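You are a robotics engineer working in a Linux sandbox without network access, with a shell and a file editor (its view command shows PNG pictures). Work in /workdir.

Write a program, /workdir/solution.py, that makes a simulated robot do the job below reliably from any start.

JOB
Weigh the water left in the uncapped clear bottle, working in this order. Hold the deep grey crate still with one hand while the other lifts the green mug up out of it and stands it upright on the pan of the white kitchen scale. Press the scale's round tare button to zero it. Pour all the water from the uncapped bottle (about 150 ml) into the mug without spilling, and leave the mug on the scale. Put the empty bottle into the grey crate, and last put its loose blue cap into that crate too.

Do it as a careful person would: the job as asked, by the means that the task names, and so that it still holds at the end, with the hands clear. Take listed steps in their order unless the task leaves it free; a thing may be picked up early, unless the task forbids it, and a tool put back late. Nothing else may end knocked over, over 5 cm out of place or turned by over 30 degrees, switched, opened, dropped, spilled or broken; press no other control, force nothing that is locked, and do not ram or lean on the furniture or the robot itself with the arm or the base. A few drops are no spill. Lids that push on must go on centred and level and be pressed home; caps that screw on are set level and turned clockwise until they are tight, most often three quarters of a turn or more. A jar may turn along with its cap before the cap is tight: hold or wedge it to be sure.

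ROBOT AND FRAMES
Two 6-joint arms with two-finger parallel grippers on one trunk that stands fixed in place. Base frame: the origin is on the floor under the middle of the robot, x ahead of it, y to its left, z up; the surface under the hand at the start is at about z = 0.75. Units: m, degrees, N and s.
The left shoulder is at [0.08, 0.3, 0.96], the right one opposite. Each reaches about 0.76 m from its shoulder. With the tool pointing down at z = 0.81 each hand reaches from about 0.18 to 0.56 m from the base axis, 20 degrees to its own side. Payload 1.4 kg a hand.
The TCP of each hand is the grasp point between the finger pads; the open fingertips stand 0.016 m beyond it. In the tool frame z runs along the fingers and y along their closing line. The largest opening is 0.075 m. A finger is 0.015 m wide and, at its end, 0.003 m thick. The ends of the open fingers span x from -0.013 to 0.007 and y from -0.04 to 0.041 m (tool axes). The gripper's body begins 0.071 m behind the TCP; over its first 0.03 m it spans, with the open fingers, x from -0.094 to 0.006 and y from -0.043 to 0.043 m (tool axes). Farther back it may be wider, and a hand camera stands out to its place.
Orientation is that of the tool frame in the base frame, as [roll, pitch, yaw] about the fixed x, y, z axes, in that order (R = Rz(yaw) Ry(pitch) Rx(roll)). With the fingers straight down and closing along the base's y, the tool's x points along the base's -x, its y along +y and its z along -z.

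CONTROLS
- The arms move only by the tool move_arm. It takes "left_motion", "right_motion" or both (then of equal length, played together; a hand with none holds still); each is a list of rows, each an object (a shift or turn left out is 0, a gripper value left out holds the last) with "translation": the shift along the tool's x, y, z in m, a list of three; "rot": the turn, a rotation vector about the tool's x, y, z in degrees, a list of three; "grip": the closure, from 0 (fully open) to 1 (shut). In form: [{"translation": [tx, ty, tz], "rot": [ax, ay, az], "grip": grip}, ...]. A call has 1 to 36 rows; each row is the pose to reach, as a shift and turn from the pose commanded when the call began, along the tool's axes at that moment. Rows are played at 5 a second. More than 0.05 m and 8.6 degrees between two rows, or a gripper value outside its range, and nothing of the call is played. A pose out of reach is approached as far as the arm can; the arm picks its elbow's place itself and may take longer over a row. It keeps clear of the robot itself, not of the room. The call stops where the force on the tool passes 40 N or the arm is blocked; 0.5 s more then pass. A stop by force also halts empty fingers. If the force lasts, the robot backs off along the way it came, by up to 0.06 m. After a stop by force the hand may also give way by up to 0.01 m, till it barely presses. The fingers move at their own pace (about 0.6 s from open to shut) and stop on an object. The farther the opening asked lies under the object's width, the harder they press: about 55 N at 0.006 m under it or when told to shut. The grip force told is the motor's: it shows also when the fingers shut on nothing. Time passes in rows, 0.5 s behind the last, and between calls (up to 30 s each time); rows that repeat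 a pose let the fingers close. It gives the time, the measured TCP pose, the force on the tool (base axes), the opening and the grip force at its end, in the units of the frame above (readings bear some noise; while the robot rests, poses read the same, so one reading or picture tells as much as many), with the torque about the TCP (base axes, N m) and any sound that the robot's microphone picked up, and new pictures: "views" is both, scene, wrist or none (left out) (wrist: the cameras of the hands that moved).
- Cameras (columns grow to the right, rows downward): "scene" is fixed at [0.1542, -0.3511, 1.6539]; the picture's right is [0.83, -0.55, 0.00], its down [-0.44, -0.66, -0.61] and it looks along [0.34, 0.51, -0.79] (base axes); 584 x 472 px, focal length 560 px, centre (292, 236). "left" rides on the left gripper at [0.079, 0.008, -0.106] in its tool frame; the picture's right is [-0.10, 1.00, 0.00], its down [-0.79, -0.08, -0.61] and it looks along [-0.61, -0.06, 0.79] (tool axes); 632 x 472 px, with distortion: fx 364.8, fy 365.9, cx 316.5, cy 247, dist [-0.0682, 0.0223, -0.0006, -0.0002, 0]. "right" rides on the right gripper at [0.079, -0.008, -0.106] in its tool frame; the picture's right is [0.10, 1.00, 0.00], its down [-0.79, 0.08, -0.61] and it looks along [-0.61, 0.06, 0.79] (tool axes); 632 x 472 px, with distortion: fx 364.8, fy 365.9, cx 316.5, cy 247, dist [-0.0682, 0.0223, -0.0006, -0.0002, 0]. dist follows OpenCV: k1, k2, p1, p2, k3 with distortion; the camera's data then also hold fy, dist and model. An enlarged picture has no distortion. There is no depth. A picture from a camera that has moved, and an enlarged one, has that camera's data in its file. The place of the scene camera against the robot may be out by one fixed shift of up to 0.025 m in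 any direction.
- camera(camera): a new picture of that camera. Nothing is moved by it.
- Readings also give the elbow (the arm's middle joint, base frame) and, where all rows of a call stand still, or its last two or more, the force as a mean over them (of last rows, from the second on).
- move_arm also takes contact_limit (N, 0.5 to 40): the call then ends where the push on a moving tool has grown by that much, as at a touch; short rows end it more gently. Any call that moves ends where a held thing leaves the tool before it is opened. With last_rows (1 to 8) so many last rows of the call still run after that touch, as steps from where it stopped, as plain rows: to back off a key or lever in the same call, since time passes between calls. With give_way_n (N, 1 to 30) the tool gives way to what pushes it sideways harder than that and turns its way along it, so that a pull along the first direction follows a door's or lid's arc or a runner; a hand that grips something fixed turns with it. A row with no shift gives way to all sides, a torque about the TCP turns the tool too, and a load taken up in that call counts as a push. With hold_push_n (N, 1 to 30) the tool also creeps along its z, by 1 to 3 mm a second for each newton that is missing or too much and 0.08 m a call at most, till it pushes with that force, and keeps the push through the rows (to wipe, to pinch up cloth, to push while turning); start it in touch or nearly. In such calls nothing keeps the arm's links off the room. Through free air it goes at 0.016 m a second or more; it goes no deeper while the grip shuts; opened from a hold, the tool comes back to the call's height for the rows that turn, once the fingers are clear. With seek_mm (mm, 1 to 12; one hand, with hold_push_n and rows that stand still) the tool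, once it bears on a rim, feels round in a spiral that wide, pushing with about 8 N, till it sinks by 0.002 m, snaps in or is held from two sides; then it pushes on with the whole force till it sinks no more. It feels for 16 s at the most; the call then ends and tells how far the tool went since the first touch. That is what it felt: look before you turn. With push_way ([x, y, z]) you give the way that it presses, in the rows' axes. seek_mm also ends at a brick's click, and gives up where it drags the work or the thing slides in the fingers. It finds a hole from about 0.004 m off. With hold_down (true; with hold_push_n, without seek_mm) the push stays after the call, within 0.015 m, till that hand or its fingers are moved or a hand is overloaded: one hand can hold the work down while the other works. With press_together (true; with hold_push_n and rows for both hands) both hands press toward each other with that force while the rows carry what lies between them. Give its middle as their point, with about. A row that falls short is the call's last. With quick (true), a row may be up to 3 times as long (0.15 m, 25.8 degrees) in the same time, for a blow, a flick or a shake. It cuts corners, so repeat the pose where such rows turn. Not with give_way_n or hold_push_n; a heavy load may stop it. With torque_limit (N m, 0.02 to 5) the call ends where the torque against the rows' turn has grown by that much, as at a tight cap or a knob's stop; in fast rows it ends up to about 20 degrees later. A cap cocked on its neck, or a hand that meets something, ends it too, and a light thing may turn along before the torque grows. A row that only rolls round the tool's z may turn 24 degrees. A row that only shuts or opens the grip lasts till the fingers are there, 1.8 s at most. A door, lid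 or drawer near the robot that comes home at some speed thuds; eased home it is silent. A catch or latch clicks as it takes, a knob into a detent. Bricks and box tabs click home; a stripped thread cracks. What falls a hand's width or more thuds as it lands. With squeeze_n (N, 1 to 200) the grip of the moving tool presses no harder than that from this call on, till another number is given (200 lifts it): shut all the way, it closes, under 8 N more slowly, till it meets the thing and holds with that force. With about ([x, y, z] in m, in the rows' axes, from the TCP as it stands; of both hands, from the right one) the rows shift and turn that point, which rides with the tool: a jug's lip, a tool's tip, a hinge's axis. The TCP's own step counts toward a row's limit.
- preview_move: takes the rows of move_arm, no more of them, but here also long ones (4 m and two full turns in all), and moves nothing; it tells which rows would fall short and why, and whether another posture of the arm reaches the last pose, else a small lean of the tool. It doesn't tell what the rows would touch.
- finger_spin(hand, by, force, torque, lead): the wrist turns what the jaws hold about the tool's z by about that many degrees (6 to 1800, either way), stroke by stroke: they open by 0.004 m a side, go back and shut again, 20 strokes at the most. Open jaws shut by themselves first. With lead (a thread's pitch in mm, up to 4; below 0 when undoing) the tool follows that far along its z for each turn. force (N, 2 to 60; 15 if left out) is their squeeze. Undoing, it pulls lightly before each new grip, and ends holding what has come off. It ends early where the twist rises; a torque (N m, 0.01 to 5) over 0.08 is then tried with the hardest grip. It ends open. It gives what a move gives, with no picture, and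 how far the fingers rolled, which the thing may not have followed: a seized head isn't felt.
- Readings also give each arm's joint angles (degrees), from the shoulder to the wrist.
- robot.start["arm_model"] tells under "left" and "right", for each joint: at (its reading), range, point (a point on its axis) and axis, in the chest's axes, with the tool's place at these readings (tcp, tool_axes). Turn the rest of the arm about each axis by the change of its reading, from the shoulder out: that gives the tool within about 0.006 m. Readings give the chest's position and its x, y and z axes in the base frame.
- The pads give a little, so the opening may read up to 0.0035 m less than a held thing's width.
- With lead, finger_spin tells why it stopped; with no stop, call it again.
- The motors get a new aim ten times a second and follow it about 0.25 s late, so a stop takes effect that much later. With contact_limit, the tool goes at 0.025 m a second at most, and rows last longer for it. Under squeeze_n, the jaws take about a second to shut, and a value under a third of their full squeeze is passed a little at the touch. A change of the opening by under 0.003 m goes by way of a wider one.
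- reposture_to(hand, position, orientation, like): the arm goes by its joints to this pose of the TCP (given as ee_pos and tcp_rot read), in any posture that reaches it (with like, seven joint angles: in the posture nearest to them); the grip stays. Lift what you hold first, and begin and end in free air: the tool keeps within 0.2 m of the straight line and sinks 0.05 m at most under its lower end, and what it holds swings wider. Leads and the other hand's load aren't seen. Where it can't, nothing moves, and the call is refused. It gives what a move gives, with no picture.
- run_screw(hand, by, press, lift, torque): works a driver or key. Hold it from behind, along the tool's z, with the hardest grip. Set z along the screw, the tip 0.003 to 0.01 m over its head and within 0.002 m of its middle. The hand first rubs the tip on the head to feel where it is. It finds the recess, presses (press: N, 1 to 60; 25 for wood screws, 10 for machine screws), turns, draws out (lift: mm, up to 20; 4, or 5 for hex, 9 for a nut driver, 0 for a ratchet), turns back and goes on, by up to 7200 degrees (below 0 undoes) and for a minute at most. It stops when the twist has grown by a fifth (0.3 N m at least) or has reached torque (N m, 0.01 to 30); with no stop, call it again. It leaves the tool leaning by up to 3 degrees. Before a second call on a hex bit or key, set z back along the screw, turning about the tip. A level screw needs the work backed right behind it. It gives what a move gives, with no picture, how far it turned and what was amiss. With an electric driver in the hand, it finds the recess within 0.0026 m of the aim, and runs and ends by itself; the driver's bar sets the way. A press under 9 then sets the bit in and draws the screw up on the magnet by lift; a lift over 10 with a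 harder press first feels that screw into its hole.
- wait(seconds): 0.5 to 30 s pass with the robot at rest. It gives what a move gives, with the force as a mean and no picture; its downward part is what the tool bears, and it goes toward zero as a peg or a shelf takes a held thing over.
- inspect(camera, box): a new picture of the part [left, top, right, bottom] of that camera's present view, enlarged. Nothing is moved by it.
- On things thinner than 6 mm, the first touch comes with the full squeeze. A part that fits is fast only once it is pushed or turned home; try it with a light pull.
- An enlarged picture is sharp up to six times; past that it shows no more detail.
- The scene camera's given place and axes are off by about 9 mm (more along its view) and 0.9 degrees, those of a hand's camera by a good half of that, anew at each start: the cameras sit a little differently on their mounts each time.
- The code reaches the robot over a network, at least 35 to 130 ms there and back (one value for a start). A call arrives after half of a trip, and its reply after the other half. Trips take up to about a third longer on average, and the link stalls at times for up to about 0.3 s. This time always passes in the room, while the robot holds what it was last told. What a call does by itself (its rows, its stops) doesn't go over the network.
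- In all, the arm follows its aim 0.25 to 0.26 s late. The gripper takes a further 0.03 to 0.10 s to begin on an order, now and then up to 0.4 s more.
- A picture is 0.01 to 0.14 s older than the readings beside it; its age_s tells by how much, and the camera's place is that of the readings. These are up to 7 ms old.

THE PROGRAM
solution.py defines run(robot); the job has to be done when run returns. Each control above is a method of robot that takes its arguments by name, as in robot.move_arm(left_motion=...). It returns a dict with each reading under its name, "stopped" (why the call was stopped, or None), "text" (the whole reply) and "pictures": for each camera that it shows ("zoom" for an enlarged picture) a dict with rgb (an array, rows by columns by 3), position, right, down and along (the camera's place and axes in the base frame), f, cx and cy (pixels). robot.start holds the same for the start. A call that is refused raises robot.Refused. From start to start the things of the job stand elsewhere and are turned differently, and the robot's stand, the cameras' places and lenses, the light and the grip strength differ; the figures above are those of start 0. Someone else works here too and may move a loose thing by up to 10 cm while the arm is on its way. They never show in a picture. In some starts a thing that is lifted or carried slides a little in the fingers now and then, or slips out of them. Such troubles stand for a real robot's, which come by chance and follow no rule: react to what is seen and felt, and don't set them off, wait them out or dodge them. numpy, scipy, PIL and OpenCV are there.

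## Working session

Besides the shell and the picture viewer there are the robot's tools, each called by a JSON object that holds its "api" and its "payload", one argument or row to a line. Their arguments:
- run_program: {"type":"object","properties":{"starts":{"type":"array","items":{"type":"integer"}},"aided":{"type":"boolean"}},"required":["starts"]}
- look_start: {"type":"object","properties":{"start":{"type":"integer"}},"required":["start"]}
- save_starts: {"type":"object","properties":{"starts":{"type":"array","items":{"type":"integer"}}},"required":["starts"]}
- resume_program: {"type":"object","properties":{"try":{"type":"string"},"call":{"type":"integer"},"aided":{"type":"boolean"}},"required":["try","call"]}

Start 0 reads:
t: 0.0
left_ee_pos: [0.3975, 0.3028, 0.8859]
left_tcp_rot: [179.7, 0.3, -179.9]
left_ft_force: [0.5, 0.9, -0.2]
left_moment: [0.03, 0.0, 0.0]
left_gripper_width: 0.0748
left_grasp_force: 0.1
left_joint angles: [-0.3, 26.6, 0.0, 93.2, 59.9, 90.3, -0.2]
left_elbow: [0.199, 0.3026, 1.1967]
right_ee_pos: [0.3967, -0.3015, 0.8843]
right_tcp_rot: [179.8, -0.1, -180.0]
right_ft_force: [-0.9, -0.7, 0.2]
right_moment: [0.0, -0.03, 0.01]
right_gripper_width: 0.075
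right_grasp_force: 0.0
right_joint angles: [-0.3, 26.8, 0.0, 93.3, 60.0, 89.8, -0.3]
right_elbow: [0.1997, -0.2998, 1.1953]
chest position: [-0.0001, 0.0, 0.96]
chest axes: [[1.0, 0.0, 0.0], [0.0, 1.0, 0.0], [0.0, 0.0, 1.0]]
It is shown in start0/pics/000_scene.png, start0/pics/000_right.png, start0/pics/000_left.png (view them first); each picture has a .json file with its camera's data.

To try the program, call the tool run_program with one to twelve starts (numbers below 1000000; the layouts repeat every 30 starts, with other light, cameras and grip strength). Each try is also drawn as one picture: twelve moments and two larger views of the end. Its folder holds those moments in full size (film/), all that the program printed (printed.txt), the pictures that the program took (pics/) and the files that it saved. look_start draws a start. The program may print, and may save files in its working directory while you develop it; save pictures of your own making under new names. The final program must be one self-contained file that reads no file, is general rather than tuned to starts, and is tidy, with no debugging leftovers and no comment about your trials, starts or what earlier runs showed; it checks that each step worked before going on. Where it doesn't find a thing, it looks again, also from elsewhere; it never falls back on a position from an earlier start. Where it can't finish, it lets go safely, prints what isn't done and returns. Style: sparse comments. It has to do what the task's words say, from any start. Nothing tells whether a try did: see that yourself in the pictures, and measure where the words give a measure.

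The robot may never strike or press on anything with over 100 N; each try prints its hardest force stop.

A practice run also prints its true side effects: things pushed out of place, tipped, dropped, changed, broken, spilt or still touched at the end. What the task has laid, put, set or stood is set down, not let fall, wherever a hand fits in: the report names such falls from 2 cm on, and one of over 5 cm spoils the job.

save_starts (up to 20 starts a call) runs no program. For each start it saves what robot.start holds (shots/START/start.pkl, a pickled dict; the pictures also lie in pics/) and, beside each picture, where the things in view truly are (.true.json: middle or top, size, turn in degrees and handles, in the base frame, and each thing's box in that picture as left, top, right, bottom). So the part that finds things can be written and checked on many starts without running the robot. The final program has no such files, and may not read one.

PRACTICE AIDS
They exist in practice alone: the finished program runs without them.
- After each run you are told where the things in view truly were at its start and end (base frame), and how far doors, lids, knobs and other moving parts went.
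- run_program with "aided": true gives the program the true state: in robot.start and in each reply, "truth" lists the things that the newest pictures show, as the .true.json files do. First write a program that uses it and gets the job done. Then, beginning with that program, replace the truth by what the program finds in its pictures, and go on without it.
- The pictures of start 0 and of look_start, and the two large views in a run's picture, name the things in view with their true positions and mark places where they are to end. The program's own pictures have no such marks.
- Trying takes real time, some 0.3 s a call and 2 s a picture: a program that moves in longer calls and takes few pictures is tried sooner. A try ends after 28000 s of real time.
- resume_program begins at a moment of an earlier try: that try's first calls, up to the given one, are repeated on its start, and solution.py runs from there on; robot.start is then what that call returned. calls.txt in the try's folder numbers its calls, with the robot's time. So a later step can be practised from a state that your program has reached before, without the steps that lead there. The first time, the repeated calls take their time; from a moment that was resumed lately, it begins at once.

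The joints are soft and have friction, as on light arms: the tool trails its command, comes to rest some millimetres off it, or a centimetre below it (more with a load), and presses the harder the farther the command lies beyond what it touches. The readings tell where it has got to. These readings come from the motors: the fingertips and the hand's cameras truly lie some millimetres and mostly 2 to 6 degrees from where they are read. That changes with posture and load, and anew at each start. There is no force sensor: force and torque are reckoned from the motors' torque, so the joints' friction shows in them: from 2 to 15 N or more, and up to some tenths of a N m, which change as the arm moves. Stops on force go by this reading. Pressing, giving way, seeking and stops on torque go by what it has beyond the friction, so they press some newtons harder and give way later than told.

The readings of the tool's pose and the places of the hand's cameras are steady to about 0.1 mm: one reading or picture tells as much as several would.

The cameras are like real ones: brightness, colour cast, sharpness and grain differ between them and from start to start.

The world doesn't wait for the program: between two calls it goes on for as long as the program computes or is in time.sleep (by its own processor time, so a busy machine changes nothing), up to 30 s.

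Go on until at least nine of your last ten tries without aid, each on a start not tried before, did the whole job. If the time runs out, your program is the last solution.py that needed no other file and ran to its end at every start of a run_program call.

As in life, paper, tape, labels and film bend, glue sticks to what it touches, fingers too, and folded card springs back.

```bash
cd /workdir; ls -laR . | head -50; cat start0/pics/*.json; nproc; free -g; python3 -c "import sys, numpy, scipy, cv2, PIL; print(sys.version, numpy.__version__, scipy.__version__, cv2.__version__, PIL.__version__)"
```

```text
.:
total 16
drwxr-xr-x  4 agent agent 4096 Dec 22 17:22 .
drwxr-xr-x 22 root  root  4096 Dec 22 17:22 ..
drwxr-xr-x  2 agent agent 4096 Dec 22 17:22 pics
drwxr-xr-x  3 agent agent 4096 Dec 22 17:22 start0

./pics:
total 8
drwxr-xr-x 2 agent agent 4096 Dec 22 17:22 .
drwxr-xr-x 4 agent agent 4096 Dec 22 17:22 ..

./start0:
total 12
drwxr-xr-x 3 agent agent 4096 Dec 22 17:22 .
drwxr-xr-x 4 agent agent 4096 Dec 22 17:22 ..
drwxr-xr-x 2 agent agent 4096 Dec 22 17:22 pics

./start0/pics:
total 1112
drwxr-xr-x 2 agent agent   4096 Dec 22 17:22 .
drwxr-xr-x 3 agent agent   4096 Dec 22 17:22 ..
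-rw-r--r-- 1 agent agent    279 Jan  1  1970 000_left.json
-rw-r--r-- 1 agent agent 369817 Jan  1  1970 000_left.png
-rw-r--r-- 1 agent agent    278 Jan  1  1970 000_right.json
-rw-r--r-- 1 agent agent 340424 Jan  1  1970 000_right.png
-rw-r--r-- 1 agent agent    198 Jan  1  1970 000_scene.json
-rw-r--r-- 1 agent agent 397691 Jan  1  1970 000_scene.png
{"position": [0.3162, 0.3106, 0.9913], "right": [0.0951, 0.9954, 0.0051], "down": [0.7848, -0.0782, 0.6149], "along": [0.6125, -0.0545, -0.7885], "f": 364.8, "cx": 316.5, "cy": 247.0, "fy": 365.9, "dist": [-0.0682, 0.0223, -0.0006, -0.0002, 0], "model": "radial", "age_s": 0.029}{"position": [0.3191, -0.3098, 0.9907], "right": [-0.0986, 0.9951, 0.0029], "down": [0.7882, 0.0762, 0.6108], "along": [0.6075, 0.0624, -0.7918], "f": 364.8, "cx": 316.5, "cy": 247.0, "fy": 365.9, "dist": [-0.0682, 0.0223, -0.0006, -0.0002, 0], "model": "radial", "age_s": 0.03}{"position": [0.1542, -0.3511, 1.6539], "right": [0.8325, -0.554, 0.0], "down": [-0.4404, -0.6617, -0.6068], "along": [0.3362, 0.5051, -0.7949], "f": 560.0, "cx": 292.0, "cy": 236.0, "age_s": 0.041}2
               total        used        free      shared  buff/cache   available
Mem:               3           0           3           0           0           3
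Swap:              0           0           0
3.13.15 (main, Aug  5 2026, 12:25:43) [GCC 15.3.0] 2.3.5 1.16.1 4.12.0 12.3.0
```

View /workdir/start0/pics/000_scene.png

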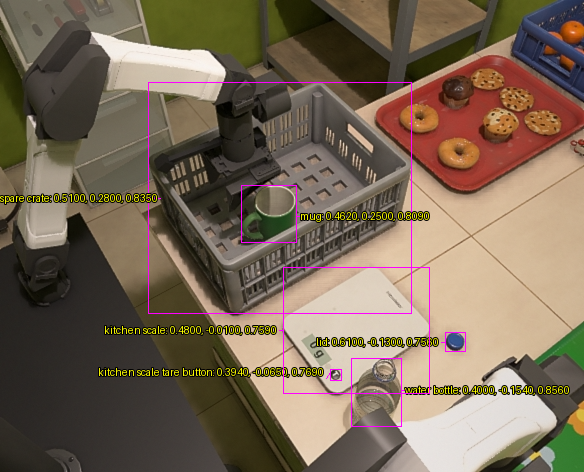

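View /workdir/start0/pics/000_left.png

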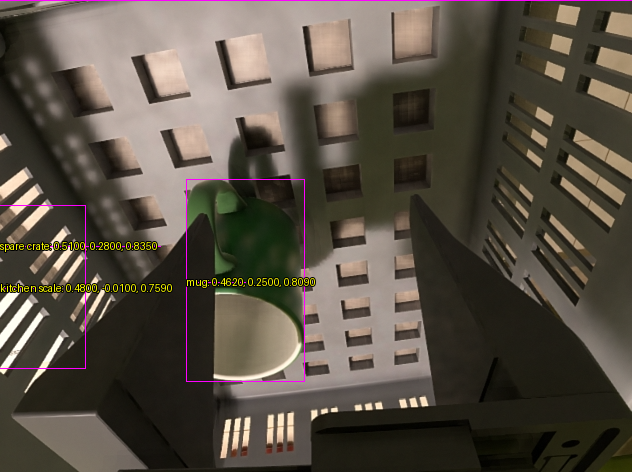

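View /workdir/start0/pics/000_right.png

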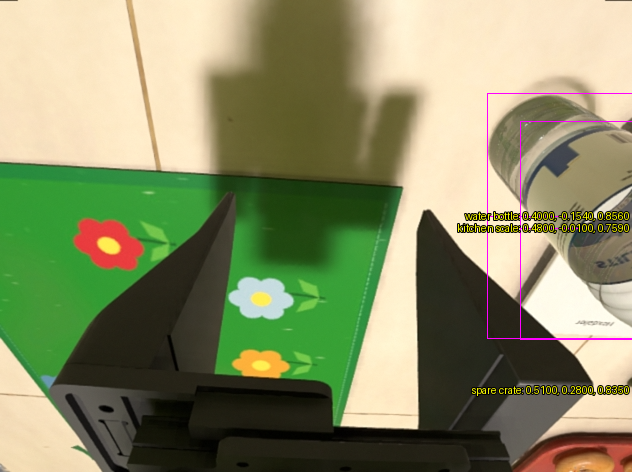

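{"api": "save_starts", "payload": {
  "starts": [0,1,2,3,4,5,6,7,8,9,10,11,12,13,14,15,16,17,18,19]
}}

```text
shots/0: start.pkl, pics/000_scene.true.json, pics/000_right.true.json, pics/000_left.true.json
shots/1: start.pkl, pics/000_scene.true.json, pics/000_right.true.json, pics/000_left.true.json
shots/2: start.pkl, pics/000_scene.true.json, pics/000_right.true.json, pics/000_left.true.json
shots/3: start.pkl, pics/000_scene.true.json, pics/000_right.true.json, pics/000_left.true.json
shots/4: start.pkl, pics/000_scene.true.json, pics/000_right.true.json, pics/000_left.true.json
shots/5: start.pkl, pics/000_scene.true.json, pics/000_right.true.json, pics/000_left.true.json
shots/6: start.pkl, pics/000_scene.true.json, pics/000_right.true.json, pics/000_left.true.json
shots/7: start.pkl, pics/000_scene.true.json, pics/000_right.true.json, pics/000_left.true.json
shots/8: start.pkl, pics/000_scene.true.json, pics/000_right.true.json, pics/000_left.true.json
shots/9: start.pkl, pics/000_scene.true.json, pics/000_right.true.json, pics/000_left.true.json
shots/10: start.pkl, pics/000_scene.true.json, pics/000_right.true.json, pics/000_left.true.json
shots/11: start.pkl, pics/000_scene.true.json, pics/000_right.true.json, pics/000_left.true.json
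shots/12: start.pkl, pics/000_scene.true.json, pics/000_right.true.json, pics/000_left.true.json
shots/13: start.pkl, pics/000_scene.true.json, pics/000_right.true.json, pics/000_left.true.json
shots/14: start.pkl, pics/000_scene.true.json, pics/000_right.true.json, pics/000_left.true.json
shots/15: start.pkl, pics/000_scene.true.json, pics/000_right.true.json, pics/000_left.true.json
shots/16: start.pkl, pics/000_scene.true.json, pics/000_right.true.json, pics/000_left.true.json
shots/17: start.pkl, pics/000_scene.true.json, pics/000_right.true.json, pics/000_left.true.json
shots/18: start.pkl, pics/000_scene.true.json, pics/000_right.true.json, pics/000_left.true.json
shots/19: start.pkl, pics/000_scene.true.json, pics/000_right.true.json, pics/000_left.true.json
```

```bash
cd /workdir; ls -R shots/0; cat shots/0/pics/000_scene.true.json; echo; cat shots/0/pics/000_left.true.json; echo; python3 -c "
import pickle
s=pickle.load(open('shots/0/start.pkl','rb'))
for k,v in s.items():
    if k=='pictures':
        for c,p in v.items(): print(c,{a:(b if a!='rgb' else (b.shape,b.dtype)) for a,b in p.items()})
    else: print(repr(k),':',v)
"
```

```text
shots/0:
pics
start.pkl

shots/0/pics:
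000_left.json
000_left.png
000_left.true.json
000_right.json
000_right.png
000_right.true.json
000_scene.json
000_scene.png
000_scene.true.json
{"time_s": 0.0, "things": [{"name": "spare crate", "centre": [0.51, 0.28, 0.835], "size": [0.4, 0.3, 0.17], "yaw": 0.0, "tilt": 0, "foot_top_z": [0.75, 0.92], "handles": [[0.315, 0.28, 0.905], [0.705, 0.28, 0.905]], "box": [148, 82, 411, 313]}, {"name": "mug", "centre": [0.462, 0.25, 0.809], "size": [0.116, 0.078, 0.095], "yaw": 180.0, "tilt": 0, "foot_top_z": [0.762, 0.857], "handles": [[0.408, 0.25, 0.817]], "box": [241, 185, 296, 242]}, {"name": "kitchen scale pan", "top": [0.498, -0.01, 0.768], "size": [0.146, 0.14], "yaw": -90.0}, {"name": "kitchen scale tare button", "centre": [0.394, -0.065, 0.769], "handles": [[0.394, -0.065, 0.771]], "moves": "slides", "axis": [0.0, 0.0, -1.0], "now": -0.0, "shut_open": [0.0, 0.002], "box": [330, 369, 341, 380]}, {"name": "water bottle", "centre": [0.4, -0.154, 0.856], "size": [0.064, 0.064, 0.213], "yaw": 150.0, "tilt": 0, "foot_top_z": [0.75, 0.963], "box": [351, 358, 401, 426]}, {"name": "lid", "centre": [0.61, -0.13, 0.756], "size": [0.032, 0.032, 0.013], "yaw": -90.0, "tilt": 0, "foot_top_z": [0.75, 0.763], "box": [445, 332, 465, 351]}, {"name": "kitchen scale", "centre": [0.48, -0.01, 0.759], "size": [0.17, 0.22, 0.018], "yaw": -90.0, "tilt": 0, "foot_top_z": [0.75, 0.768], "box": [283, 267, 429, 393]}]}
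{"time_s": 0.0, "things": [{"name": "spare crate", "centre": [0.51, 0.28, 0.835], "size": [0.4, 0.3, 0.17], "yaw": 0.0, "tilt": 0, "foot_top_z": [0.75, 0.92], "handles": [[0.315, 0.28, 0.905], [0.705, 0.28, 0.905]], "box": [-12, 0, 645, 493]}, {"name": "mug", "centre": [0.462, 0.25, 0.809], "size": [0.116, 0.078, 0.095], "yaw": 180.0, "tilt": 0, "foot_top_z": [0.762, 0.857], "handles": [[0.408, 0.25, 0.817]], "box": [186, 179, 304, 381]}, {"name": "kitchen scale pan", "top": [0.498, -0.01, 0.768], "size": [0.146, 0.14], "yaw": -90.0}, {"name": "kitchen scale tare button", "centre": [0.394, -0.065, 0.769], "handles": [[0.394, -0.065, 0.771]], "moves": "slides", "axis": [0.0, 0.0, -1.0], "now": -0.0, "shut_open": [0.0, 0.002]}, {"name": "water bottle", "centre": [0.4, -0.154, 0.856], "size": [0.064, 0.064, 0.213], "yaw": 150.0, "tilt": 0, "foot_top_z": [0.75, 0.963]}, {"name": "lid", "centre": [0.61, -0.13, 0.756], "size": [0.032, 0.032, 0.013], "yaw": -90.0, "tilt": 0, "foot_top_z": [0.75, 0.763]}, {"name": "kitchen scale", "centre": [0.48, -0.01, 0.759], "size": [0.17, 0.22, 0.018], "yaw": -90.0, "tilt": 0, "foot_top_z": [0.75, 0.768], "box": [-15, 205, 85, 368]}]}
'stopped' : None
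'text' : t: 0.0
left_ee_pos: [0.3975, 0.3028, 0.8859]
left_tcp_rot: [179.7, 0.3, -179.9]
left_ft_force: [0.5, 0.9, -0.2]
left_moment: [0.03, 0.0, 0.0]
left_gripper_width: 0.0748
left_grasp_force: 0.1
left_joint angles: [-0.3, 26.6, 0.0, 93.2, 59.9, 90.3, -0.2]
left_elbow: [0.199, 0.3026, 1.1967]
right_ee_pos: [0.3967, -0.3015, 0.8843]
right_tcp_rot: [179.8, -0.1, -180.0]
right_ft_force: [-0.9, -0.7, 0.2]
right_moment: [0.0, -0.03, 0.01]
right_gripper_width: 0.075
right_grasp_force: 0.0
right_joint angles: [-0.3, 26.8, 0.0, 93.3, 60.0, 89.8, -0.3]
right_elbow: [0.1997, -0.2998, 1.1953]
chest position: [-0.0001, 0.0, 0.96]
chest axes: [[1.0, 0.0, 0.0], [0.0, 1.0, 0.0], [0.0, 0.0, 1.0]]
't' : 0.0
'left_ee_pos' : [0.3975, 0.3028, 0.8859]
'left_tcp_rot' : [179.7, 0.3, -179.9]
'left_ft_force' : [0.5, 0.9, -0.2]
'left_moment' : [0.03, 0.0, 0.0]
'left_gripper_width' : 0.0748
'left_grasp_force' : 0.1
'left_joint angles' : [-0.3, 26.6, 0.0, 93.2, 59.9, 90.3, -0.2]
'left_elbow' : [0.199, 0.3026, 1.1967]
'right_ee_pos' : [0.3967, -0.3015, 0.8843]
'right_tcp_rot' : [179.8, -0.1, -180.0]
'right_ft_force' : [-0.9, -0.7, 0.2]
'right_moment' : [0.0, -0.03, 0.01]
'right_gripper_width' : 0.075
'right_grasp_force' : 0.0
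'right_joint angles' : [-0.3, 26.8, 0.0, 93.3, 60.0, 89.8, -0.3]
'right_elbow' : [0.1997, -0.2998, 1.1953]
'chest position' : [-0.0001, 0.0, 0.96]
'chest axes' : [[1.0, 0.0, 0.0], [0.0, 1.0, 0.0], [0.0, 0.0, 1.0]]
scene {'position': array([ 0.1542, -0.3511,  1.6539]), 'right': array([ 0.8325, -0.554 ,  0.    ]), 'down': array([-0.4404, -0.6617, -0.6068]), 'along': array([ 0.3362,  0.5051, -0.7949]), 'f': 560.0, 'cx': 292.0, 'cy': 236.0, 'age_s': 0.041, 'rgb': ((472, 584, 3), dtype('uint8'))}
right {'position': array([ 0.3191, -0.3098,  0.9907]), 'right': array([-0.0986,  0.9951,  0.0029]), 'down': array([0.7882, 0.0762, 0.6108]), 'along': array([ 0.6075,  0.0624, -0.7918]), 'f': 364.8, 'cx': 316.5, 'cy': 247.0, 'fy': 365.9, 'dist': array([-0.0682,  0.0223, -0.0006, -0.0002,  0.    ]), 'model': 'radial', 'age_s': 0.03, 'rgb': ((472, 632, 3), dtype('uint8'))}
left {'position': array([0.3162, 0.3106, 0.9913]), 'right': array([0.0951, 0.9954, 0.0051]), 'down': array([ 0.7848, -0.0782,  0.6149]), 'along': array([ 0.6125, -0.0545, -0.7885]), 'f': 364.8, 'cx': 316.5, 'cy': 247.0, 'fy': 365.9, 'dist': array([-0.0682,  0.0223, -0.0006, -0.0002,  0.    ]), 'model': 'radial', 'age_s': 0.029, 'rgb': ((472, 632, 3), dtype('uint8'))}
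'arm_model' : {'left': {'at': [-0.28, 26.58, 0.0, 93.22, 59.94, 90.3, -0.21], 'range': [[-148.0, 173.0], [-88.0, 118.0], [0.0, 0.0], [2.0, 175.0], [-88.0, 88.0], [2.0, 178.0], [-118.0, 118.0]], 'point': [[0.06, 0.3, -0.0409], [0.08, 0.3001, 0.0], [0.08, 0.3001, 0.0], [0.1981, 0.3006, 0.2361], [0.4405, 0.3018, 0.1664], [0.4804, 0.302, 0.0926], [0.441, 0.302, 0.0571]], 'axis': [[0.0, 0.0, -1.0], [-0.0048, 1.0, 0.0], [0.0, 0.0, 0.0], [-0.0048, 1.0, 0.0], [-0.0048, 1.0, 0.0], [1.0, 0.0048, 0.0046], [-0.0046, -0.0052, 1.0]], 'slides': [False, False, False, False, False, False, False], 'tcp': [0.3976, 0.3026, -0.0741], 'tool_axes': [[-1.0, -0.0012, -0.0046], [-0.0013, 1.0, 0.0052], [0.0046, 0.0052, -1.0]]}, 'right': {'at': [-0.3, 26.81, 0.0, 93.33, 59.97, 89.84, -0.3], 'range': [[-148.0, 173.0], [-88.0, 118.0], [0.0, 0.0], [2.0, 175.0], [-88.0, 88.0], [2.0, 178.0], [-118.0, 118.0]], 'point': [[0.06, -0.3, -0.0409], [0.08, -0.3001, 0.0], [0.08, -0.3001, 0.0], [0.1991, -0.3007, 0.2356], [0.4411, -0.302, 0.1645], [0.4804, -0.3022, 0.0904], [0.4409, -0.3019, 0.0552]], 'axis': [[0.0, 0.0, 1.0], [0.0053, 1.0, 0.0], [0.0, 0.0, 0.0], [0.0053, 1.0, 0.0], [0.0053, 1.0, 0.0], [-1.0, 0.0053, 0.0019], [-0.0019, 0.0029, -1.0]], 'slides': [False, False, False, False, False, False, False], 'tcp': [0.3966, -0.3015, -0.0757], 'tool_axes': [[-1.0, 0.0, 0.0019], [0.0, 1.0, 0.0029], [-0.0019, 0.0029, -1.0]]}}
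```

```bash
cd /workdir; mkdir -p dev; cat > dev/montage.py <<'E'
import pickle,sys,numpy as np,cv2
def mont(imgs,cols,scale=1.0):
    h=max(i.shape[0] for i in imgs);w=max(i.shape[1] for i in imgs)
    rows=(len(imgs)+cols-1)//cols
    M=np.zeros((rows*h,cols*w,3),np.uint8)
    for k,i in enumerate(imgs):
        M[(k//cols)*h:(k//cols)*h+i.shape[0],(k%cols)*w:(k%cols)*w+i.shape[1]]=i
    if scale!=1: M=cv2.resize(M,None,fx=scale,fy=scale,interpolation=cv2.INTER_AREA)
    return M
if __name__=='__main__':
    cam=sys.argv[1]; out=sys.argv[2]; ids=list(map(int,sys.argv[3:]))
    ims=[]
    for i in ids:
        s=pickle.load(open(f'shots/{i}/start.pkl','rb'))
        im=s['pictures'][cam]['rgb'][:,:,::-1].copy()
        cv2.putText(im,str(i),(5,25),0,0.9,(0,255,255),2)
        ims.append(im)
    cv2.imwrite(out,mont(ims,3))
E
python3 dev/montage.py scene dev/m0.png 0 1 2 3 4 5 6 7 8; python3 dev/montage.py scene dev/m1.png 9 10 11 12 13 14 15 16 17
python3 - <<'E'
import json,pickle
for i in range(20):
    T={t['name']:t for t in json.load(open(f'shots/{i}/pics/000_scene.true.json'))['things']}
    s=pickle.load(open(f'shots/{i}/start.pkl','rb'))
    print(i, s['left_ee_pos'], s['right_ee_pos'], s['pictures']['scene']['position'], s['pictures']['scene']['f'], s['chest position'])
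    for n,t in T.items():
        print('    ',n,t.get('centre',t.get('top')),t.get('size'),t.get('yaw'),t.get('foot_top_z'))
E
```

```text
0 [0.3975, 0.3028, 0.8859] [0.3967, -0.3015, 0.8843] [ 0.1542 -0.3511  1.6539] 560.0 [-0.0001, 0.0, 0.96]
     spare crate [0.51, 0.28, 0.835] [0.4, 0.3, 0.17] 0.0 [0.75, 0.92]
     mug [0.462, 0.25, 0.809] [0.116, 0.078, 0.095] 180.0 [0.762, 0.857]
     kitchen scale pan [0.498, -0.01, 0.768] [0.146, 0.14] -90.0 None
     kitchen scale tare button [0.394, -0.065, 0.769] None None None
     water bottle [0.4, -0.154, 0.856] [0.064, 0.064, 0.213] 150.0 [0.75, 0.963]
     lid [0.61, -0.13, 0.756] [0.032, 0.032, 0.013] -90.0 [0.75, 0.763]
     kitchen scale [0.48, -0.01, 0.759] [0.17, 0.22, 0.018] -90.0 [0.75, 0.768]
1 [0.3974, 0.2977, 0.8857] [0.3975, -0.3007, 0.8849] [ 0.8712 -0.1386  1.661 ] 521.1 [-0.0001, -0.0001, 0.9601]
     spare crate [0.51, 0.28, 0.762] [0.362, 0.262] 0.0 None
     mug [0.462, 0.25, 0.809] [0.116, 0.078, 0.095] 180.0 [0.762, 0.857]
     kitchen scale pan [0.498, -0.01, 0.768] [0.146, 0.14] -90.0 None
     kitchen scale tare button [0.394, -0.065, 0.769] None None None
     water bottle [0.467, -0.151, 0.856] [0.064, 0.064, 0.213] 103.0 [0.75, 0.963]
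     lid [0.61, -0.13, 0.756] [0.032, 0.032, 0.013] -90.0 [0.75, 0.763]
     kitchen scale [0.48, -0.01, 0.759] [0.17, 0.22, 0.018] -90.0 [0.75, 0.768]
2 [0.3994, 0.2993, 0.8868] [0.3976, -0.2979, 0.8845] [0.0356 0.0265 1.457 ] 238.6 [-0.0, -0.0001, 0.96]
     spare crate [0.51, 0.28, 0.762] [0.362, 0.262] 0.0 None
     mug [0.462, 0.25, 0.809] [0.116, 0.078, 0.095] 180.0 [0.762, 0.857]
     kitchen scale pan [0.498, -0.01, 0.768] [0.146, 0.14] -90.0 None
     water bottle [0.486, -0.174, 0.856] [0.064, 0.064, 0.213] -91.0 [0.75, 0.963]
     lid [0.61, -0.13, 0.756] [0.032, 0.032, 0.013] -90.0 [0.75, 0.763]
     kitchen scale [0.48, -0.01, 0.759] [0.17, 0.22, 0.018] -90.0 [0.75, 0.768]
3 [0.3956, 0.2992, 0.889] [0.3952, -0.3003, 0.8855] [1.0369 0.0514 1.5222] 590.5 [-0.0001, -0.0, 0.96]
     spare crate [0.51, 0.23, 0.762] [0.362, 0.262] 0.0 None
     mug [0.462, 0.2, 0.809] [0.116, 0.078, 0.095] 180.0 [0.762, 0.857]
     kitchen scale pan [0.498, -0.06, 0.768] [0.146, 0.14] -90.0 None
     kitchen scale tare button [0.394, -0.115, 0.769] None None None
     water bottle [0.468, -0.207, 0.856] [0.064, 0.064, 0.213] 140.0 [0.75, 0.963]
     lid [0.61, -0.18, 0.756] [0.032, 0.032, 0.013] -90.0 [0.75, 0.763]
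     kitchen scale [0.48, -0.06, 0.759] [0.17, 0.22, 0.018] -90.0 [0.75, 0.768]
4 [0.3999, 0.3005, 0.8879] [0.3993, -0.3003, 0.8855] [1.0574 0.0388 1.5335] 584.7 [0.0002, -0.0001, 0.96]
     spare crate [0.514, 0.278, 0.762] [0.362, 0.262] 1.0 None
     mug [0.465, 0.248, 0.809] [0.116, 0.078, 0.095] -180.0 [0.762, 0.857]
     kitchen scale pan [0.498, -0.01, 0.768] [0.146, 0.14] -90.0 None
     kitchen scale tare button [0.394, -0.065, 0.769] None None None
     water bottle [0.484, -0.164, 0.856] [0.064, 0.064, 0.213] -172.0 [0.75, 0.963]
     lid [0.61, -0.13, 0.756] [0.032, 0.032, 0.013] -90.0 [0.75, 0.763]
     kitchen scale [0.48, -0.01, 0.759] [0.17, 0.22, 0.018] -90.0 [0.75, 0.768]
5 [0.3968, 0.2994, 0.8853] [0.3972, -0.3017, 0.8858] [ 1.0712 -0.1438  1.4064] 560.0 [0.0, 0.0, 0.96]
     spare crate [0.467, 0.279, 0.762] [0.362, 0.262] 0.0 None
     mug [0.414, 0.25, 0.809] [0.116, 0.078, 0.095] 180.0 [0.762, 0.857]
     kitchen scale pan [0.448, -0.01, 0.768] [0.146, 0.14] -90.0 None
     kitchen scale tare button [0.344, -0.065, 0.769] None None None
     water bottle [0.488, -0.169, 0.856] [0.064, 0.064, 0.213] 32.0 [0.75, 0.963]
     lid [0.56, -0.13, 0.756] [0.032, 0.032, 0.013] -90.0 [0.75, 0.763]
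     kitchen scale [0.43, -0.01, 0.759] [0.17, 0.22, 0.018] -90.0 [0.75, 0.768]
6 [0.3964, 0.3, 0.8892] [0.3043, -0.2979, 0.8844] [1.3348 0.3399 1.6195] 648.4 [-0.0001, -0.0001, 0.9601]
     spare crate [0.51, 0.18, 0.762] [0.362, 0.262] 0.0 None
     mug [0.462, 0.15, 0.809] [0.116, 0.078, 0.095] 180.0 [0.762, 0.857]
     kitchen scale pan [0.498, -0.11, 0.768] [0.146, 0.14] -90.0 None
     kitchen scale tare button [0.394, -0.165, 0.769] None None None
     water bottle [0.472, -0.259, 0.856] [0.064, 0.064, 0.213] 123.0 [0.75, 0.963]
     lid [0.61, -0.23, 0.756] [0.032, 0.032, 0.013] -90.0 [0.75, 0.763]
     kitchen scale [0.48, -0.11, 0.759] [0.17, 0.22, 0.018] -90.0 [0.75, 0.768]
7 [0.3966, 0.2995, 0.8874] [0.3973, -0.301, 0.8848] [ 0.8776 -0.3461  1.5411] 476.7 [-0.0, -0.0001, 0.9601]
     spare crate [0.51, 0.23, 0.762] [0.362, 0.262] 0.0 None
     mug [0.462, 0.2, 0.809] [0.116, 0.078, 0.095] 180.0 [0.762, 0.857]
     kitchen scale pan [0.498, -0.06, 0.768] [0.146, 0.14] -90.0 None
     kitchen scale tare button [0.394, -0.115, 0.769] None None None
     water bottle [0.538, -0.226, 0.856] [0.064, 0.064, 0.213] 164.0 [0.75, 0.963]
     lid [0.61, -0.18, 0.756] [0.032, 0.032, 0.013] -90.0 [0.75, 0.763]
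     kitchen scale [0.48, -0.06, 0.759] [0.17, 0.22, 0.018] -90.0 [0.75, 0.768]
8 [0.4013, 0.2993, 0.8874] [0.3964, -0.2983, 0.895] [0.0392 0.0186 1.4582] 274.5 [0.0, -0.0001, 0.9598]
     spare crate [0.466, 0.229, 0.762] [0.362, 0.262] -1.0 None
     mug [0.414, 0.2, 0.809] [0.116, 0.078, 0.095] 180.0 [0.762, 0.857]
     kitchen scale pan [0.448, -0.06, 0.768] [0.146, 0.14] -90.0 None
     kitchen scale tare button [0.344, -0.115, 0.769] None None None
     water bottle [0.317, -0.203, 0.856] [0.064, 0.064, 0.213] -51.0 [0.75, 0.963]
     lid [0.56, -0.18, 0.756] [0.032, 0.032, 0.013] -90.0 [0.75, 0.763]
     kitchen scale [0.43, -0.06, 0.759] [0.17, 0.22, 0.018] -90.0 [0.75, 0.768]
9 [0.3966, 0.2998, 0.8871] [0.3065, -0.3028, 0.8831] [0.9962 0.2693 1.493 ] 648.4 [0.0, -0.0001, 0.96]
     spare crate [0.51, 0.18, 0.762] [0.362, 0.262] 0.0 None
     mug [0.462, 0.15, 0.809] [0.116, 0.078, 0.095] 180.0 [0.762, 0.857]
     kitchen scale pan [0.498, -0.11, 0.768] [0.146, 0.14] -90.0 None
     kitchen scale tare button [0.394, -0.165, 0.769] None None None
     water bottle [0.443, -0.252, 0.856] [0.064, 0.064, 0.213] -8.0 [0.75, 0.963]
     lid [0.61, -0.23, 0.756] [0.032, 0.032, 0.013] -90.0 [0.75, 0.763]
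     kitchen scale [0.48, -0.11, 0.759] [0.17, 0.22, 0.018] -90.0 [0.75, 0.768]
10 [0.3979, 0.3018, 0.886] [0.3964, -0.3026, 0.8842] [ 0.1291 -0.5235  1.9523] 648.4 [0.0, 0.0001, 0.9601]
     spare crate [0.56, 0.28, 0.762] [0.362, 0.262] 0.0 None
     mug [0.512, 0.25, 0.809] [0.116, 0.078, 0.095] 180.0 [0.762, 0.857]
     kitchen scale pan [0.548, -0.01, 0.768] [0.146, 0.14] -90.0 None
     kitchen scale tare button [0.444, -0.065, 0.769] None None None
     water bottle [0.49, -0.17, 0.856] [0.064, 0.064, 0.213] 156.0 [0.75, 0.963]
     lid [0.66, -0.13, 0.756] [0.032, 0.032, 0.013] -90.0 [0.75, 0.763]
     kitchen scale [0.53, -0.01, 0.759] [0.17, 0.22, 0.018] -90.0 [0.75, 0.768]
11 [0.3983, 0.2997, 0.8855] [0.3973, -0.3, 0.8847] [0.5946 0.6769 1.4614] 648.4 [0.0001, -0.0001, 0.96]
     spare crate [0.51, 0.23, 0.762] [0.362, 0.262] 0.0 None
     mug [0.462, 0.2, 0.809] [0.116, 0.078, 0.095] 180.0 [0.762, 0.857]
     kitchen scale pan [0.498, -0.06, 0.768] [0.146, 0.14] -90.0 None
     kitchen scale tare button [0.394, -0.115, 0.769] None None None
     water bottle [0.374, -0.208, 0.856] [0.064, 0.064, 0.213] -138.0 [0.75, 0.963]
     lid [0.61, -0.18, 0.756] [0.032, 0.032, 0.013] -90.0 [0.75, 0.763]
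     kitchen scale [0.48, -0.06, 0.759] [0.17, 0.22, 0.018] -90.0 [0.75, 0.768]
12 [0.3976, 0.3005, 0.8853] [0.4025, -0.2982, 0.8899] [-0.3813 -0.7627  1.3805] 648.4 [0.0002, -0.0002, 0.9602]
     spare crate [0.46, 0.18, 0.762] [0.362, 0.262] 0.0 None
     mug [0.412, 0.15, 0.809] [0.116, 0.078, 0.095] 180.0 [0.762, 0.857]
     kitchen scale pan [0.448, -0.11, 0.768] [0.146, 0.14] -90.0 None
     kitchen scale tare button [0.344, -0.165, 0.769] None None None
     water bottle [0.351, -0.27, 0.856] [0.064, 0.064, 0.213] -91.0 [0.75, 0.963]
     lid [0.56, -0.23, 0.756] [0.032, 0.032, 0.013] -90.0 [0.75, 0.763]
     kitchen scale [0.43, -0.11, 0.759] [0.17, 0.22, 0.018] -90.0 [0.75, 0.768]
13 [0.3994, 0.3006, 0.8865] [0.3972, -0.3001, 0.8848] [1.1649 0.0748 1.3756] 554.3 [-0.0001, 0.0001, 0.9599]
     spare crate [0.51, 0.28, 0.762] [0.362, 0.262] 0.0 None
     mug [0.462, 0.25, 0.809] [0.116, 0.078, 0.095] 180.0 [0.762, 0.857]
     kitchen scale pan [0.498, -0.01, 0.768] [0.146, 0.14] -90.0 None
     kitchen scale tare button [0.394, -0.065, 0.769] None None None
     water bottle [0.481, -0.166, 0.856] [0.064, 0.064, 0.213] 66.0 [0.75, 0.963]
     lid [0.61, -0.13, 0.756] [0.032, 0.032, 0.013] -90.0 [0.75, 0.763]
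     kitchen scale [0.48, -0.01, 0.759] [0.17, 0.22, 0.018] -90.0 [0.75, 0.768]
14 [0.4003, 0.3025, 0.887] [0.3981, -0.3019, 0.8844] [ 1.4012 -0.0889  1.6421] 648.4 [0.0001, 0.0001, 0.96]
     spare crate [0.51, 0.28, 0.762] [0.362, 0.262] 0.0 None
     mug [0.462, 0.25, 0.809] [0.116, 0.078, 0.095] 180.0 [0.762, 0.857]
     kitchen scale pan [0.498, -0.01, 0.768] [0.146, 0.14] -90.0 None
     kitchen scale tare button [0.394, -0.065, 0.769] None None None
     water bottle [0.397, -0.18, 0.856] [0.064, 0.064, 0.213] 8.0 [0.75, 0.963]
     lid [0.61, -0.13, 0.756] [0.032, 0.032, 0.013] -90.0 [0.75, 0.763]
     kitchen scale [0.48, -0.01, 0.759] [0.17, 0.22, 0.018] -90.0 [0.75, 0.768]
15 [0.3982, 0.3004, 0.8867] [0.498, -0.3022, 0.8734] [ 1.0104 -0.1181  1.5301] 537.1 [0.0, 0.0001, 0.9601]
     spare crate [0.51, 0.23, 0.762] [0.362, 0.262] 0.0 None
     mug [0.462, 0.2, 0.809] [0.116, 0.078, 0.095] 180.0 [0.762, 0.857]
     kitchen scale pan [0.498, -0.06, 0.768] [0.146, 0.14] -90.0 None
     kitchen scale tare button [0.394, -0.115, 0.769] None None None
     water bottle [0.398, -0.237, 0.856] [0.064, 0.064, 0.213] -163.0 [0.75, 0.963]
     lid [0.61, -0.18, 0.756] [0.032, 0.032, 0.013] -90.0 [0.75, 0.763]
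     kitchen scale [0.48, -0.06, 0.759] [0.17, 0.22, 0.018] -90.0 [0.75, 0.768]
16 [0.3993, 0.3008, 0.8862] [0.3063, -0.2979, 0.8864] [ 0.8006 -0.2758  1.6055] 471.2 [-0.0001, -0.0001, 0.96]
     spare crate [0.46, 0.18, 0.762] [0.362, 0.262] 0.0 None
     mug [0.412, 0.15, 0.809] [0.116, 0.078, 0.095] 180.0 [0.762, 0.857]
     kitchen scale pan [0.448, -0.11, 0.768] [0.146, 0.14] -90.0 None
     kitchen scale tare button [0.344, -0.165, 0.769] None None None
     water bottle [0.459, -0.247, 0.856] [0.064, 0.064, 0.213] -169.0 [0.75, 0.963]
     lid [0.56, -0.23, 0.756] [0.032, 0.032, 0.013] -90.0 [0.75, 0.763]
     kitchen scale [0.43, -0.11, 0.759] [0.17, 0.22, 0.018] -90.0 [0.75, 0.768]
17 [0.3969, 0.2991, 0.8904] [0.307, -0.3015, 0.8844] [0.0455 0.0154 1.4636] 220.9 [0.0, -0.0, 0.9601]
     spare crate [0.56, 0.18, 0.835] [0.4, 0.3, 0.17] 0.0 [0.75, 0.92]
     mug [0.512, 0.15, 0.809] [0.116, 0.078, 0.095] 180.0 [0.762, 0.857]
     kitchen scale pan [0.548, -0.11, 0.768] [0.146, 0.14] -90.0 None
     water bottle [0.427, -0.251, 0.856] [0.064, 0.064, 0.213] -87.0 [0.75, 0.963]
     lid [0.66, -0.23, 0.756] [0.032, 0.032, 0.013] -90.0 [0.75, 0.763]
     kitchen scale [0.53, -0.11, 0.759] [0.17, 0.22, 0.018] -90.0 [0.75, 0.768]
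18 [0.3983, 0.3009, 0.8853] [0.3938, -0.2969, 0.8907] [0.0491 0.0131 1.4671] 251.4 [0.0001, -0.0001, 0.96]
     spare crate [0.466, 0.229, 0.762] [0.362, 0.262] -1.0 None
     mug [0.414, 0.2, 0.809] [0.116, 0.078, 0.095] 180.0 [0.762, 0.857]
     kitchen scale pan [0.448, -0.06, 0.768] [0.146, 0.14] -90.0 None
     kitchen scale tare button [0.344, -0.115, 0.769] None None None
     water bottle [0.362, -0.209, 0.856] [0.064, 0.064, 0.213] -62.0 [0.75, 0.963]
     lid [0.56, -0.18, 0.756] [0.032, 0.032, 0.013] -90.0 [0.75, 0.763]
     kitchen scale [0.43, -0.06, 0.759] [0.17, 0.22, 0.018] -90.0 [0.75, 0.768]
19 [0.3985, 0.2992, 0.8879] [0.3976, -0.3029, 0.8858] [0.8893 0.5572 1.4095] 609.4 [0.0001, -0.0, 0.9599]
     spare crate [0.51, 0.23, 0.762] [0.362, 0.262] 0.0 None
     mug [0.462, 0.2, 0.809] [0.116, 0.078, 0.095] 180.0 [0.762, 0.857]
     kitchen scale pan [0.498, -0.06, 0.768] [0.146, 0.14] -90.0 None
     kitchen scale tare button [0.394, -0.115, 0.769] None None None
     water bottle [0.455, -0.216, 0.856] [0.064, 0.064, 0.213] -161.0 [0.75, 0.963]
     lid [0.61, -0.18, 0.756] [0.032, 0.032, 0.013] -90.0 [0.75, 0.763]
     kitchen scale [0.48, -0.06, 0.759] [0.17, 0.22, 0.018] -90.0 [0.75, 0.768]
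```

View /workdir/dev/m0.png

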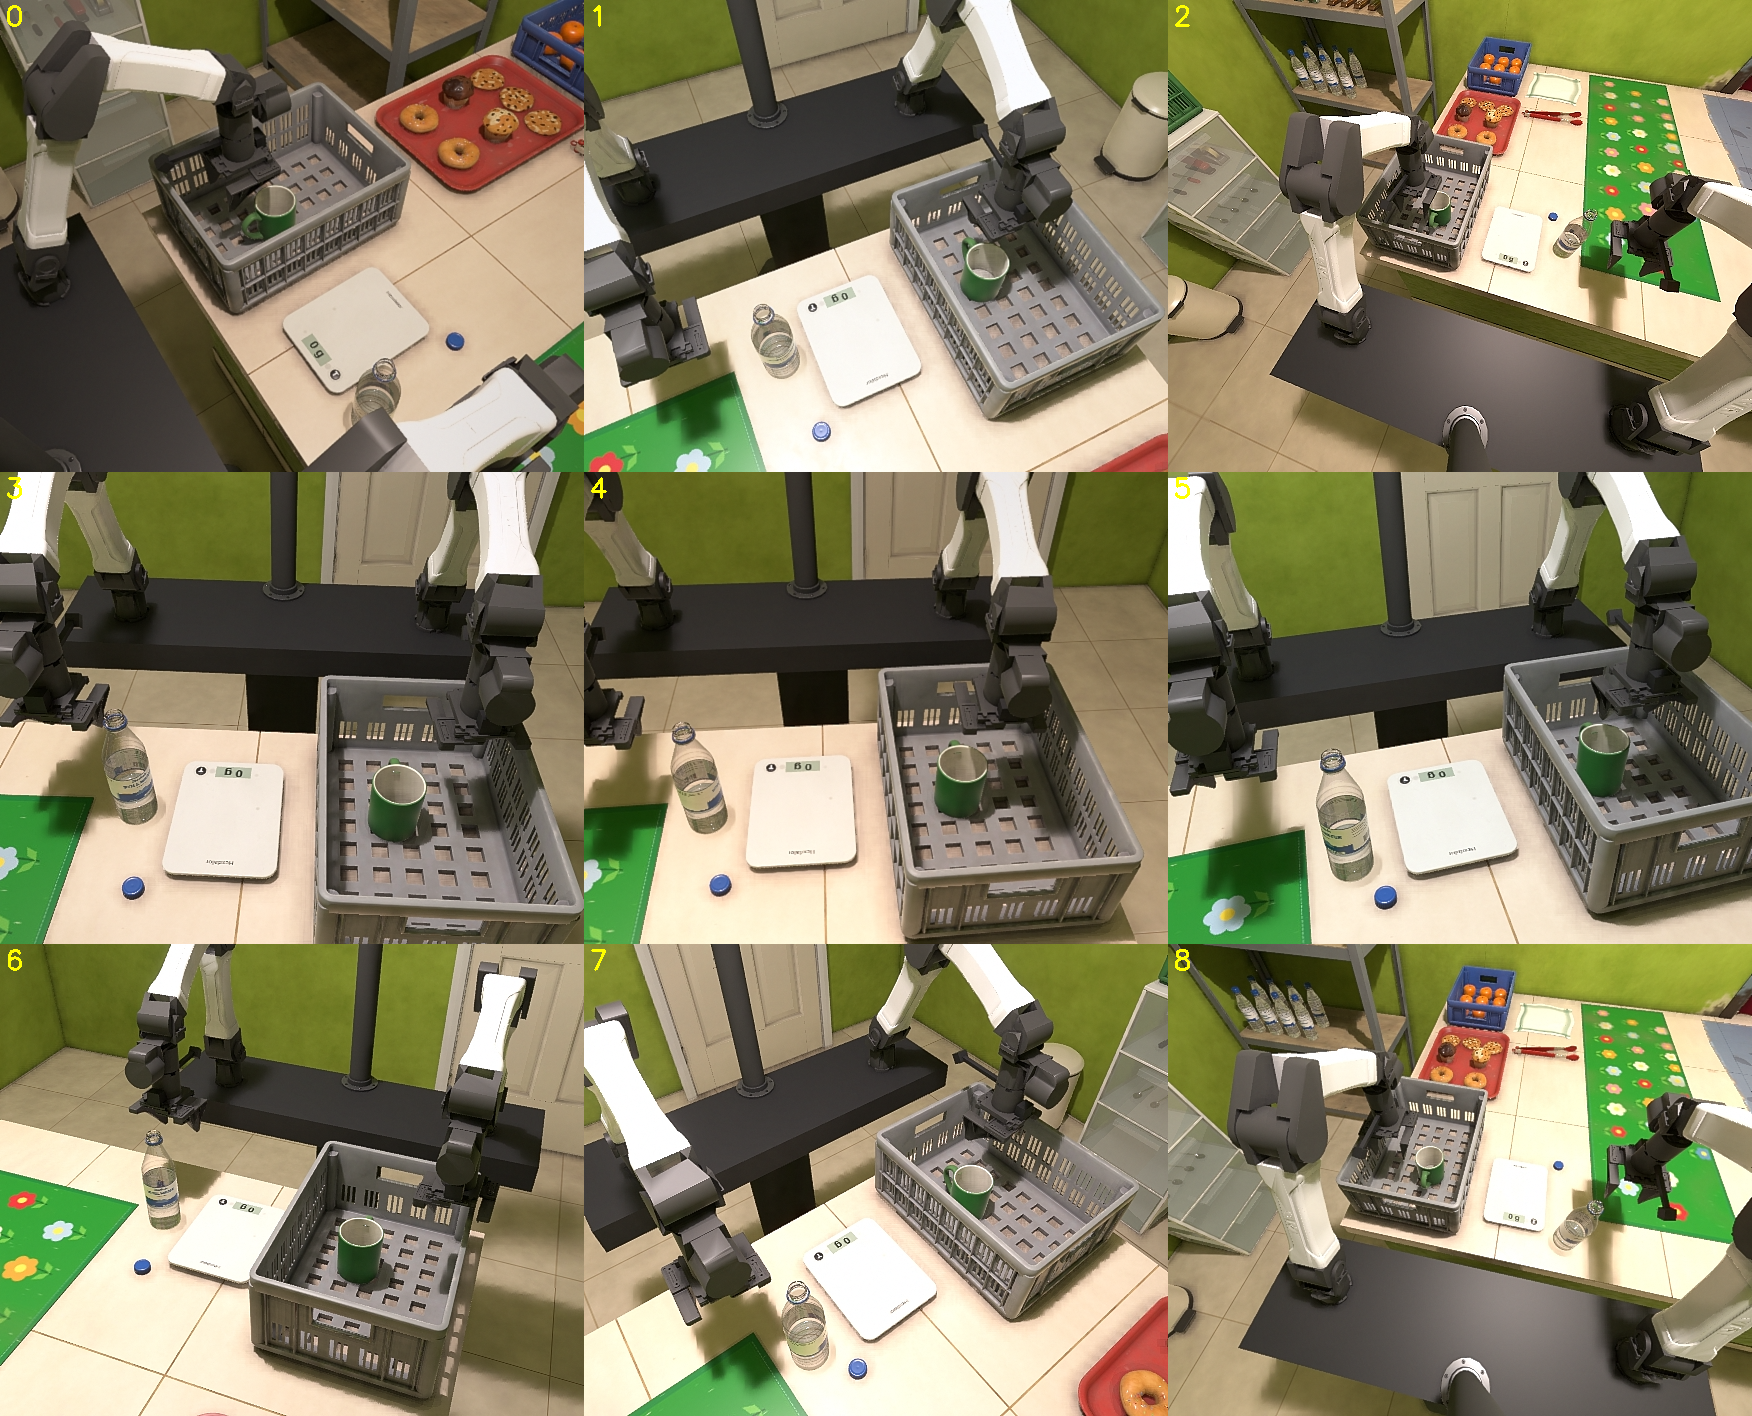

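View /workdir/dev/m1.png

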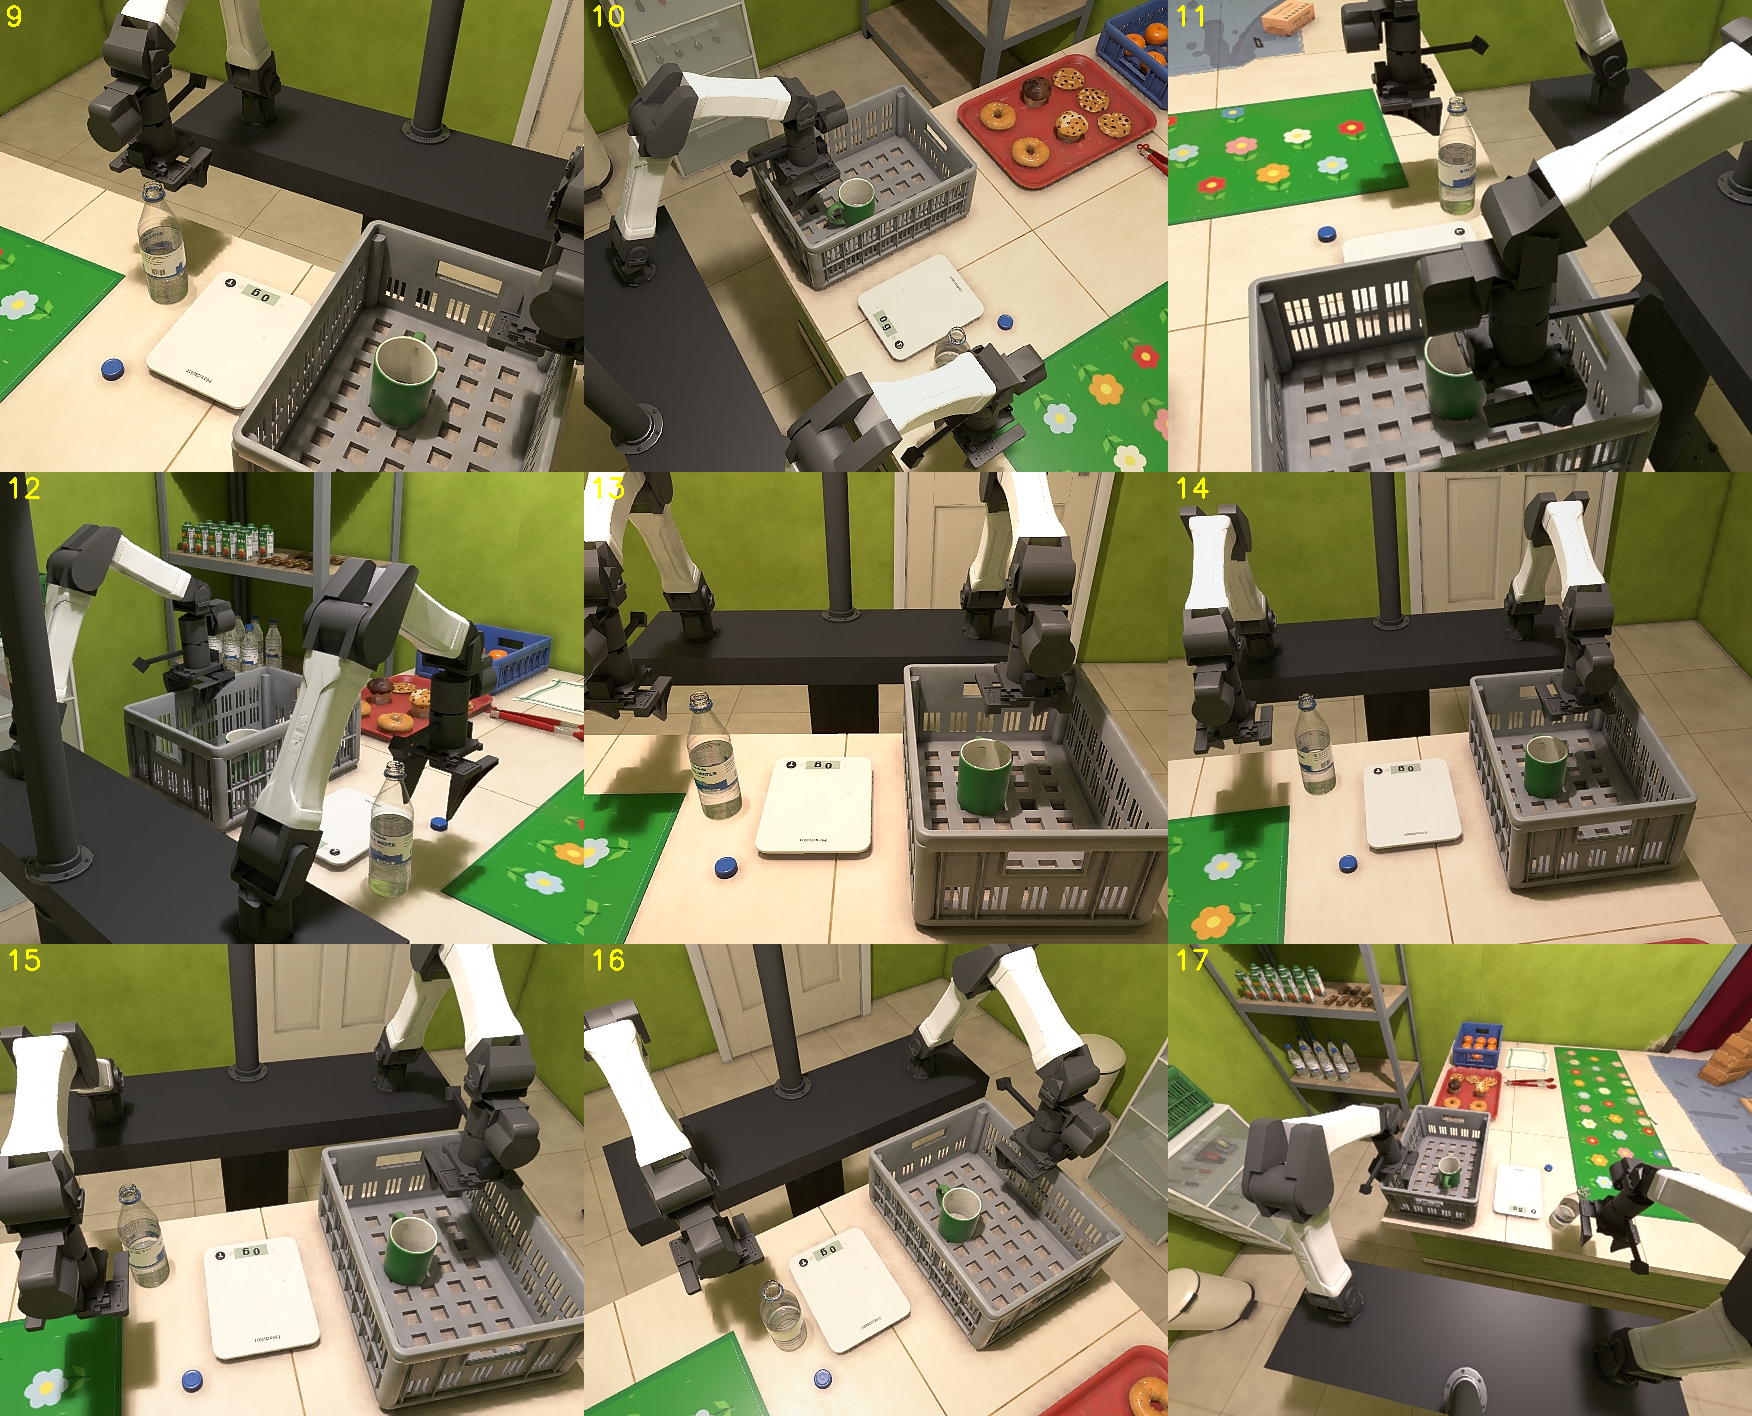

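```bash
cd /workdir; python3 dev/montage.py right dev/m2.png 1 6 8 12 15 17;  python3 dev/montage.py left dev/m3.png 1 6 8 12 10 17
```

```text
(no output)
```

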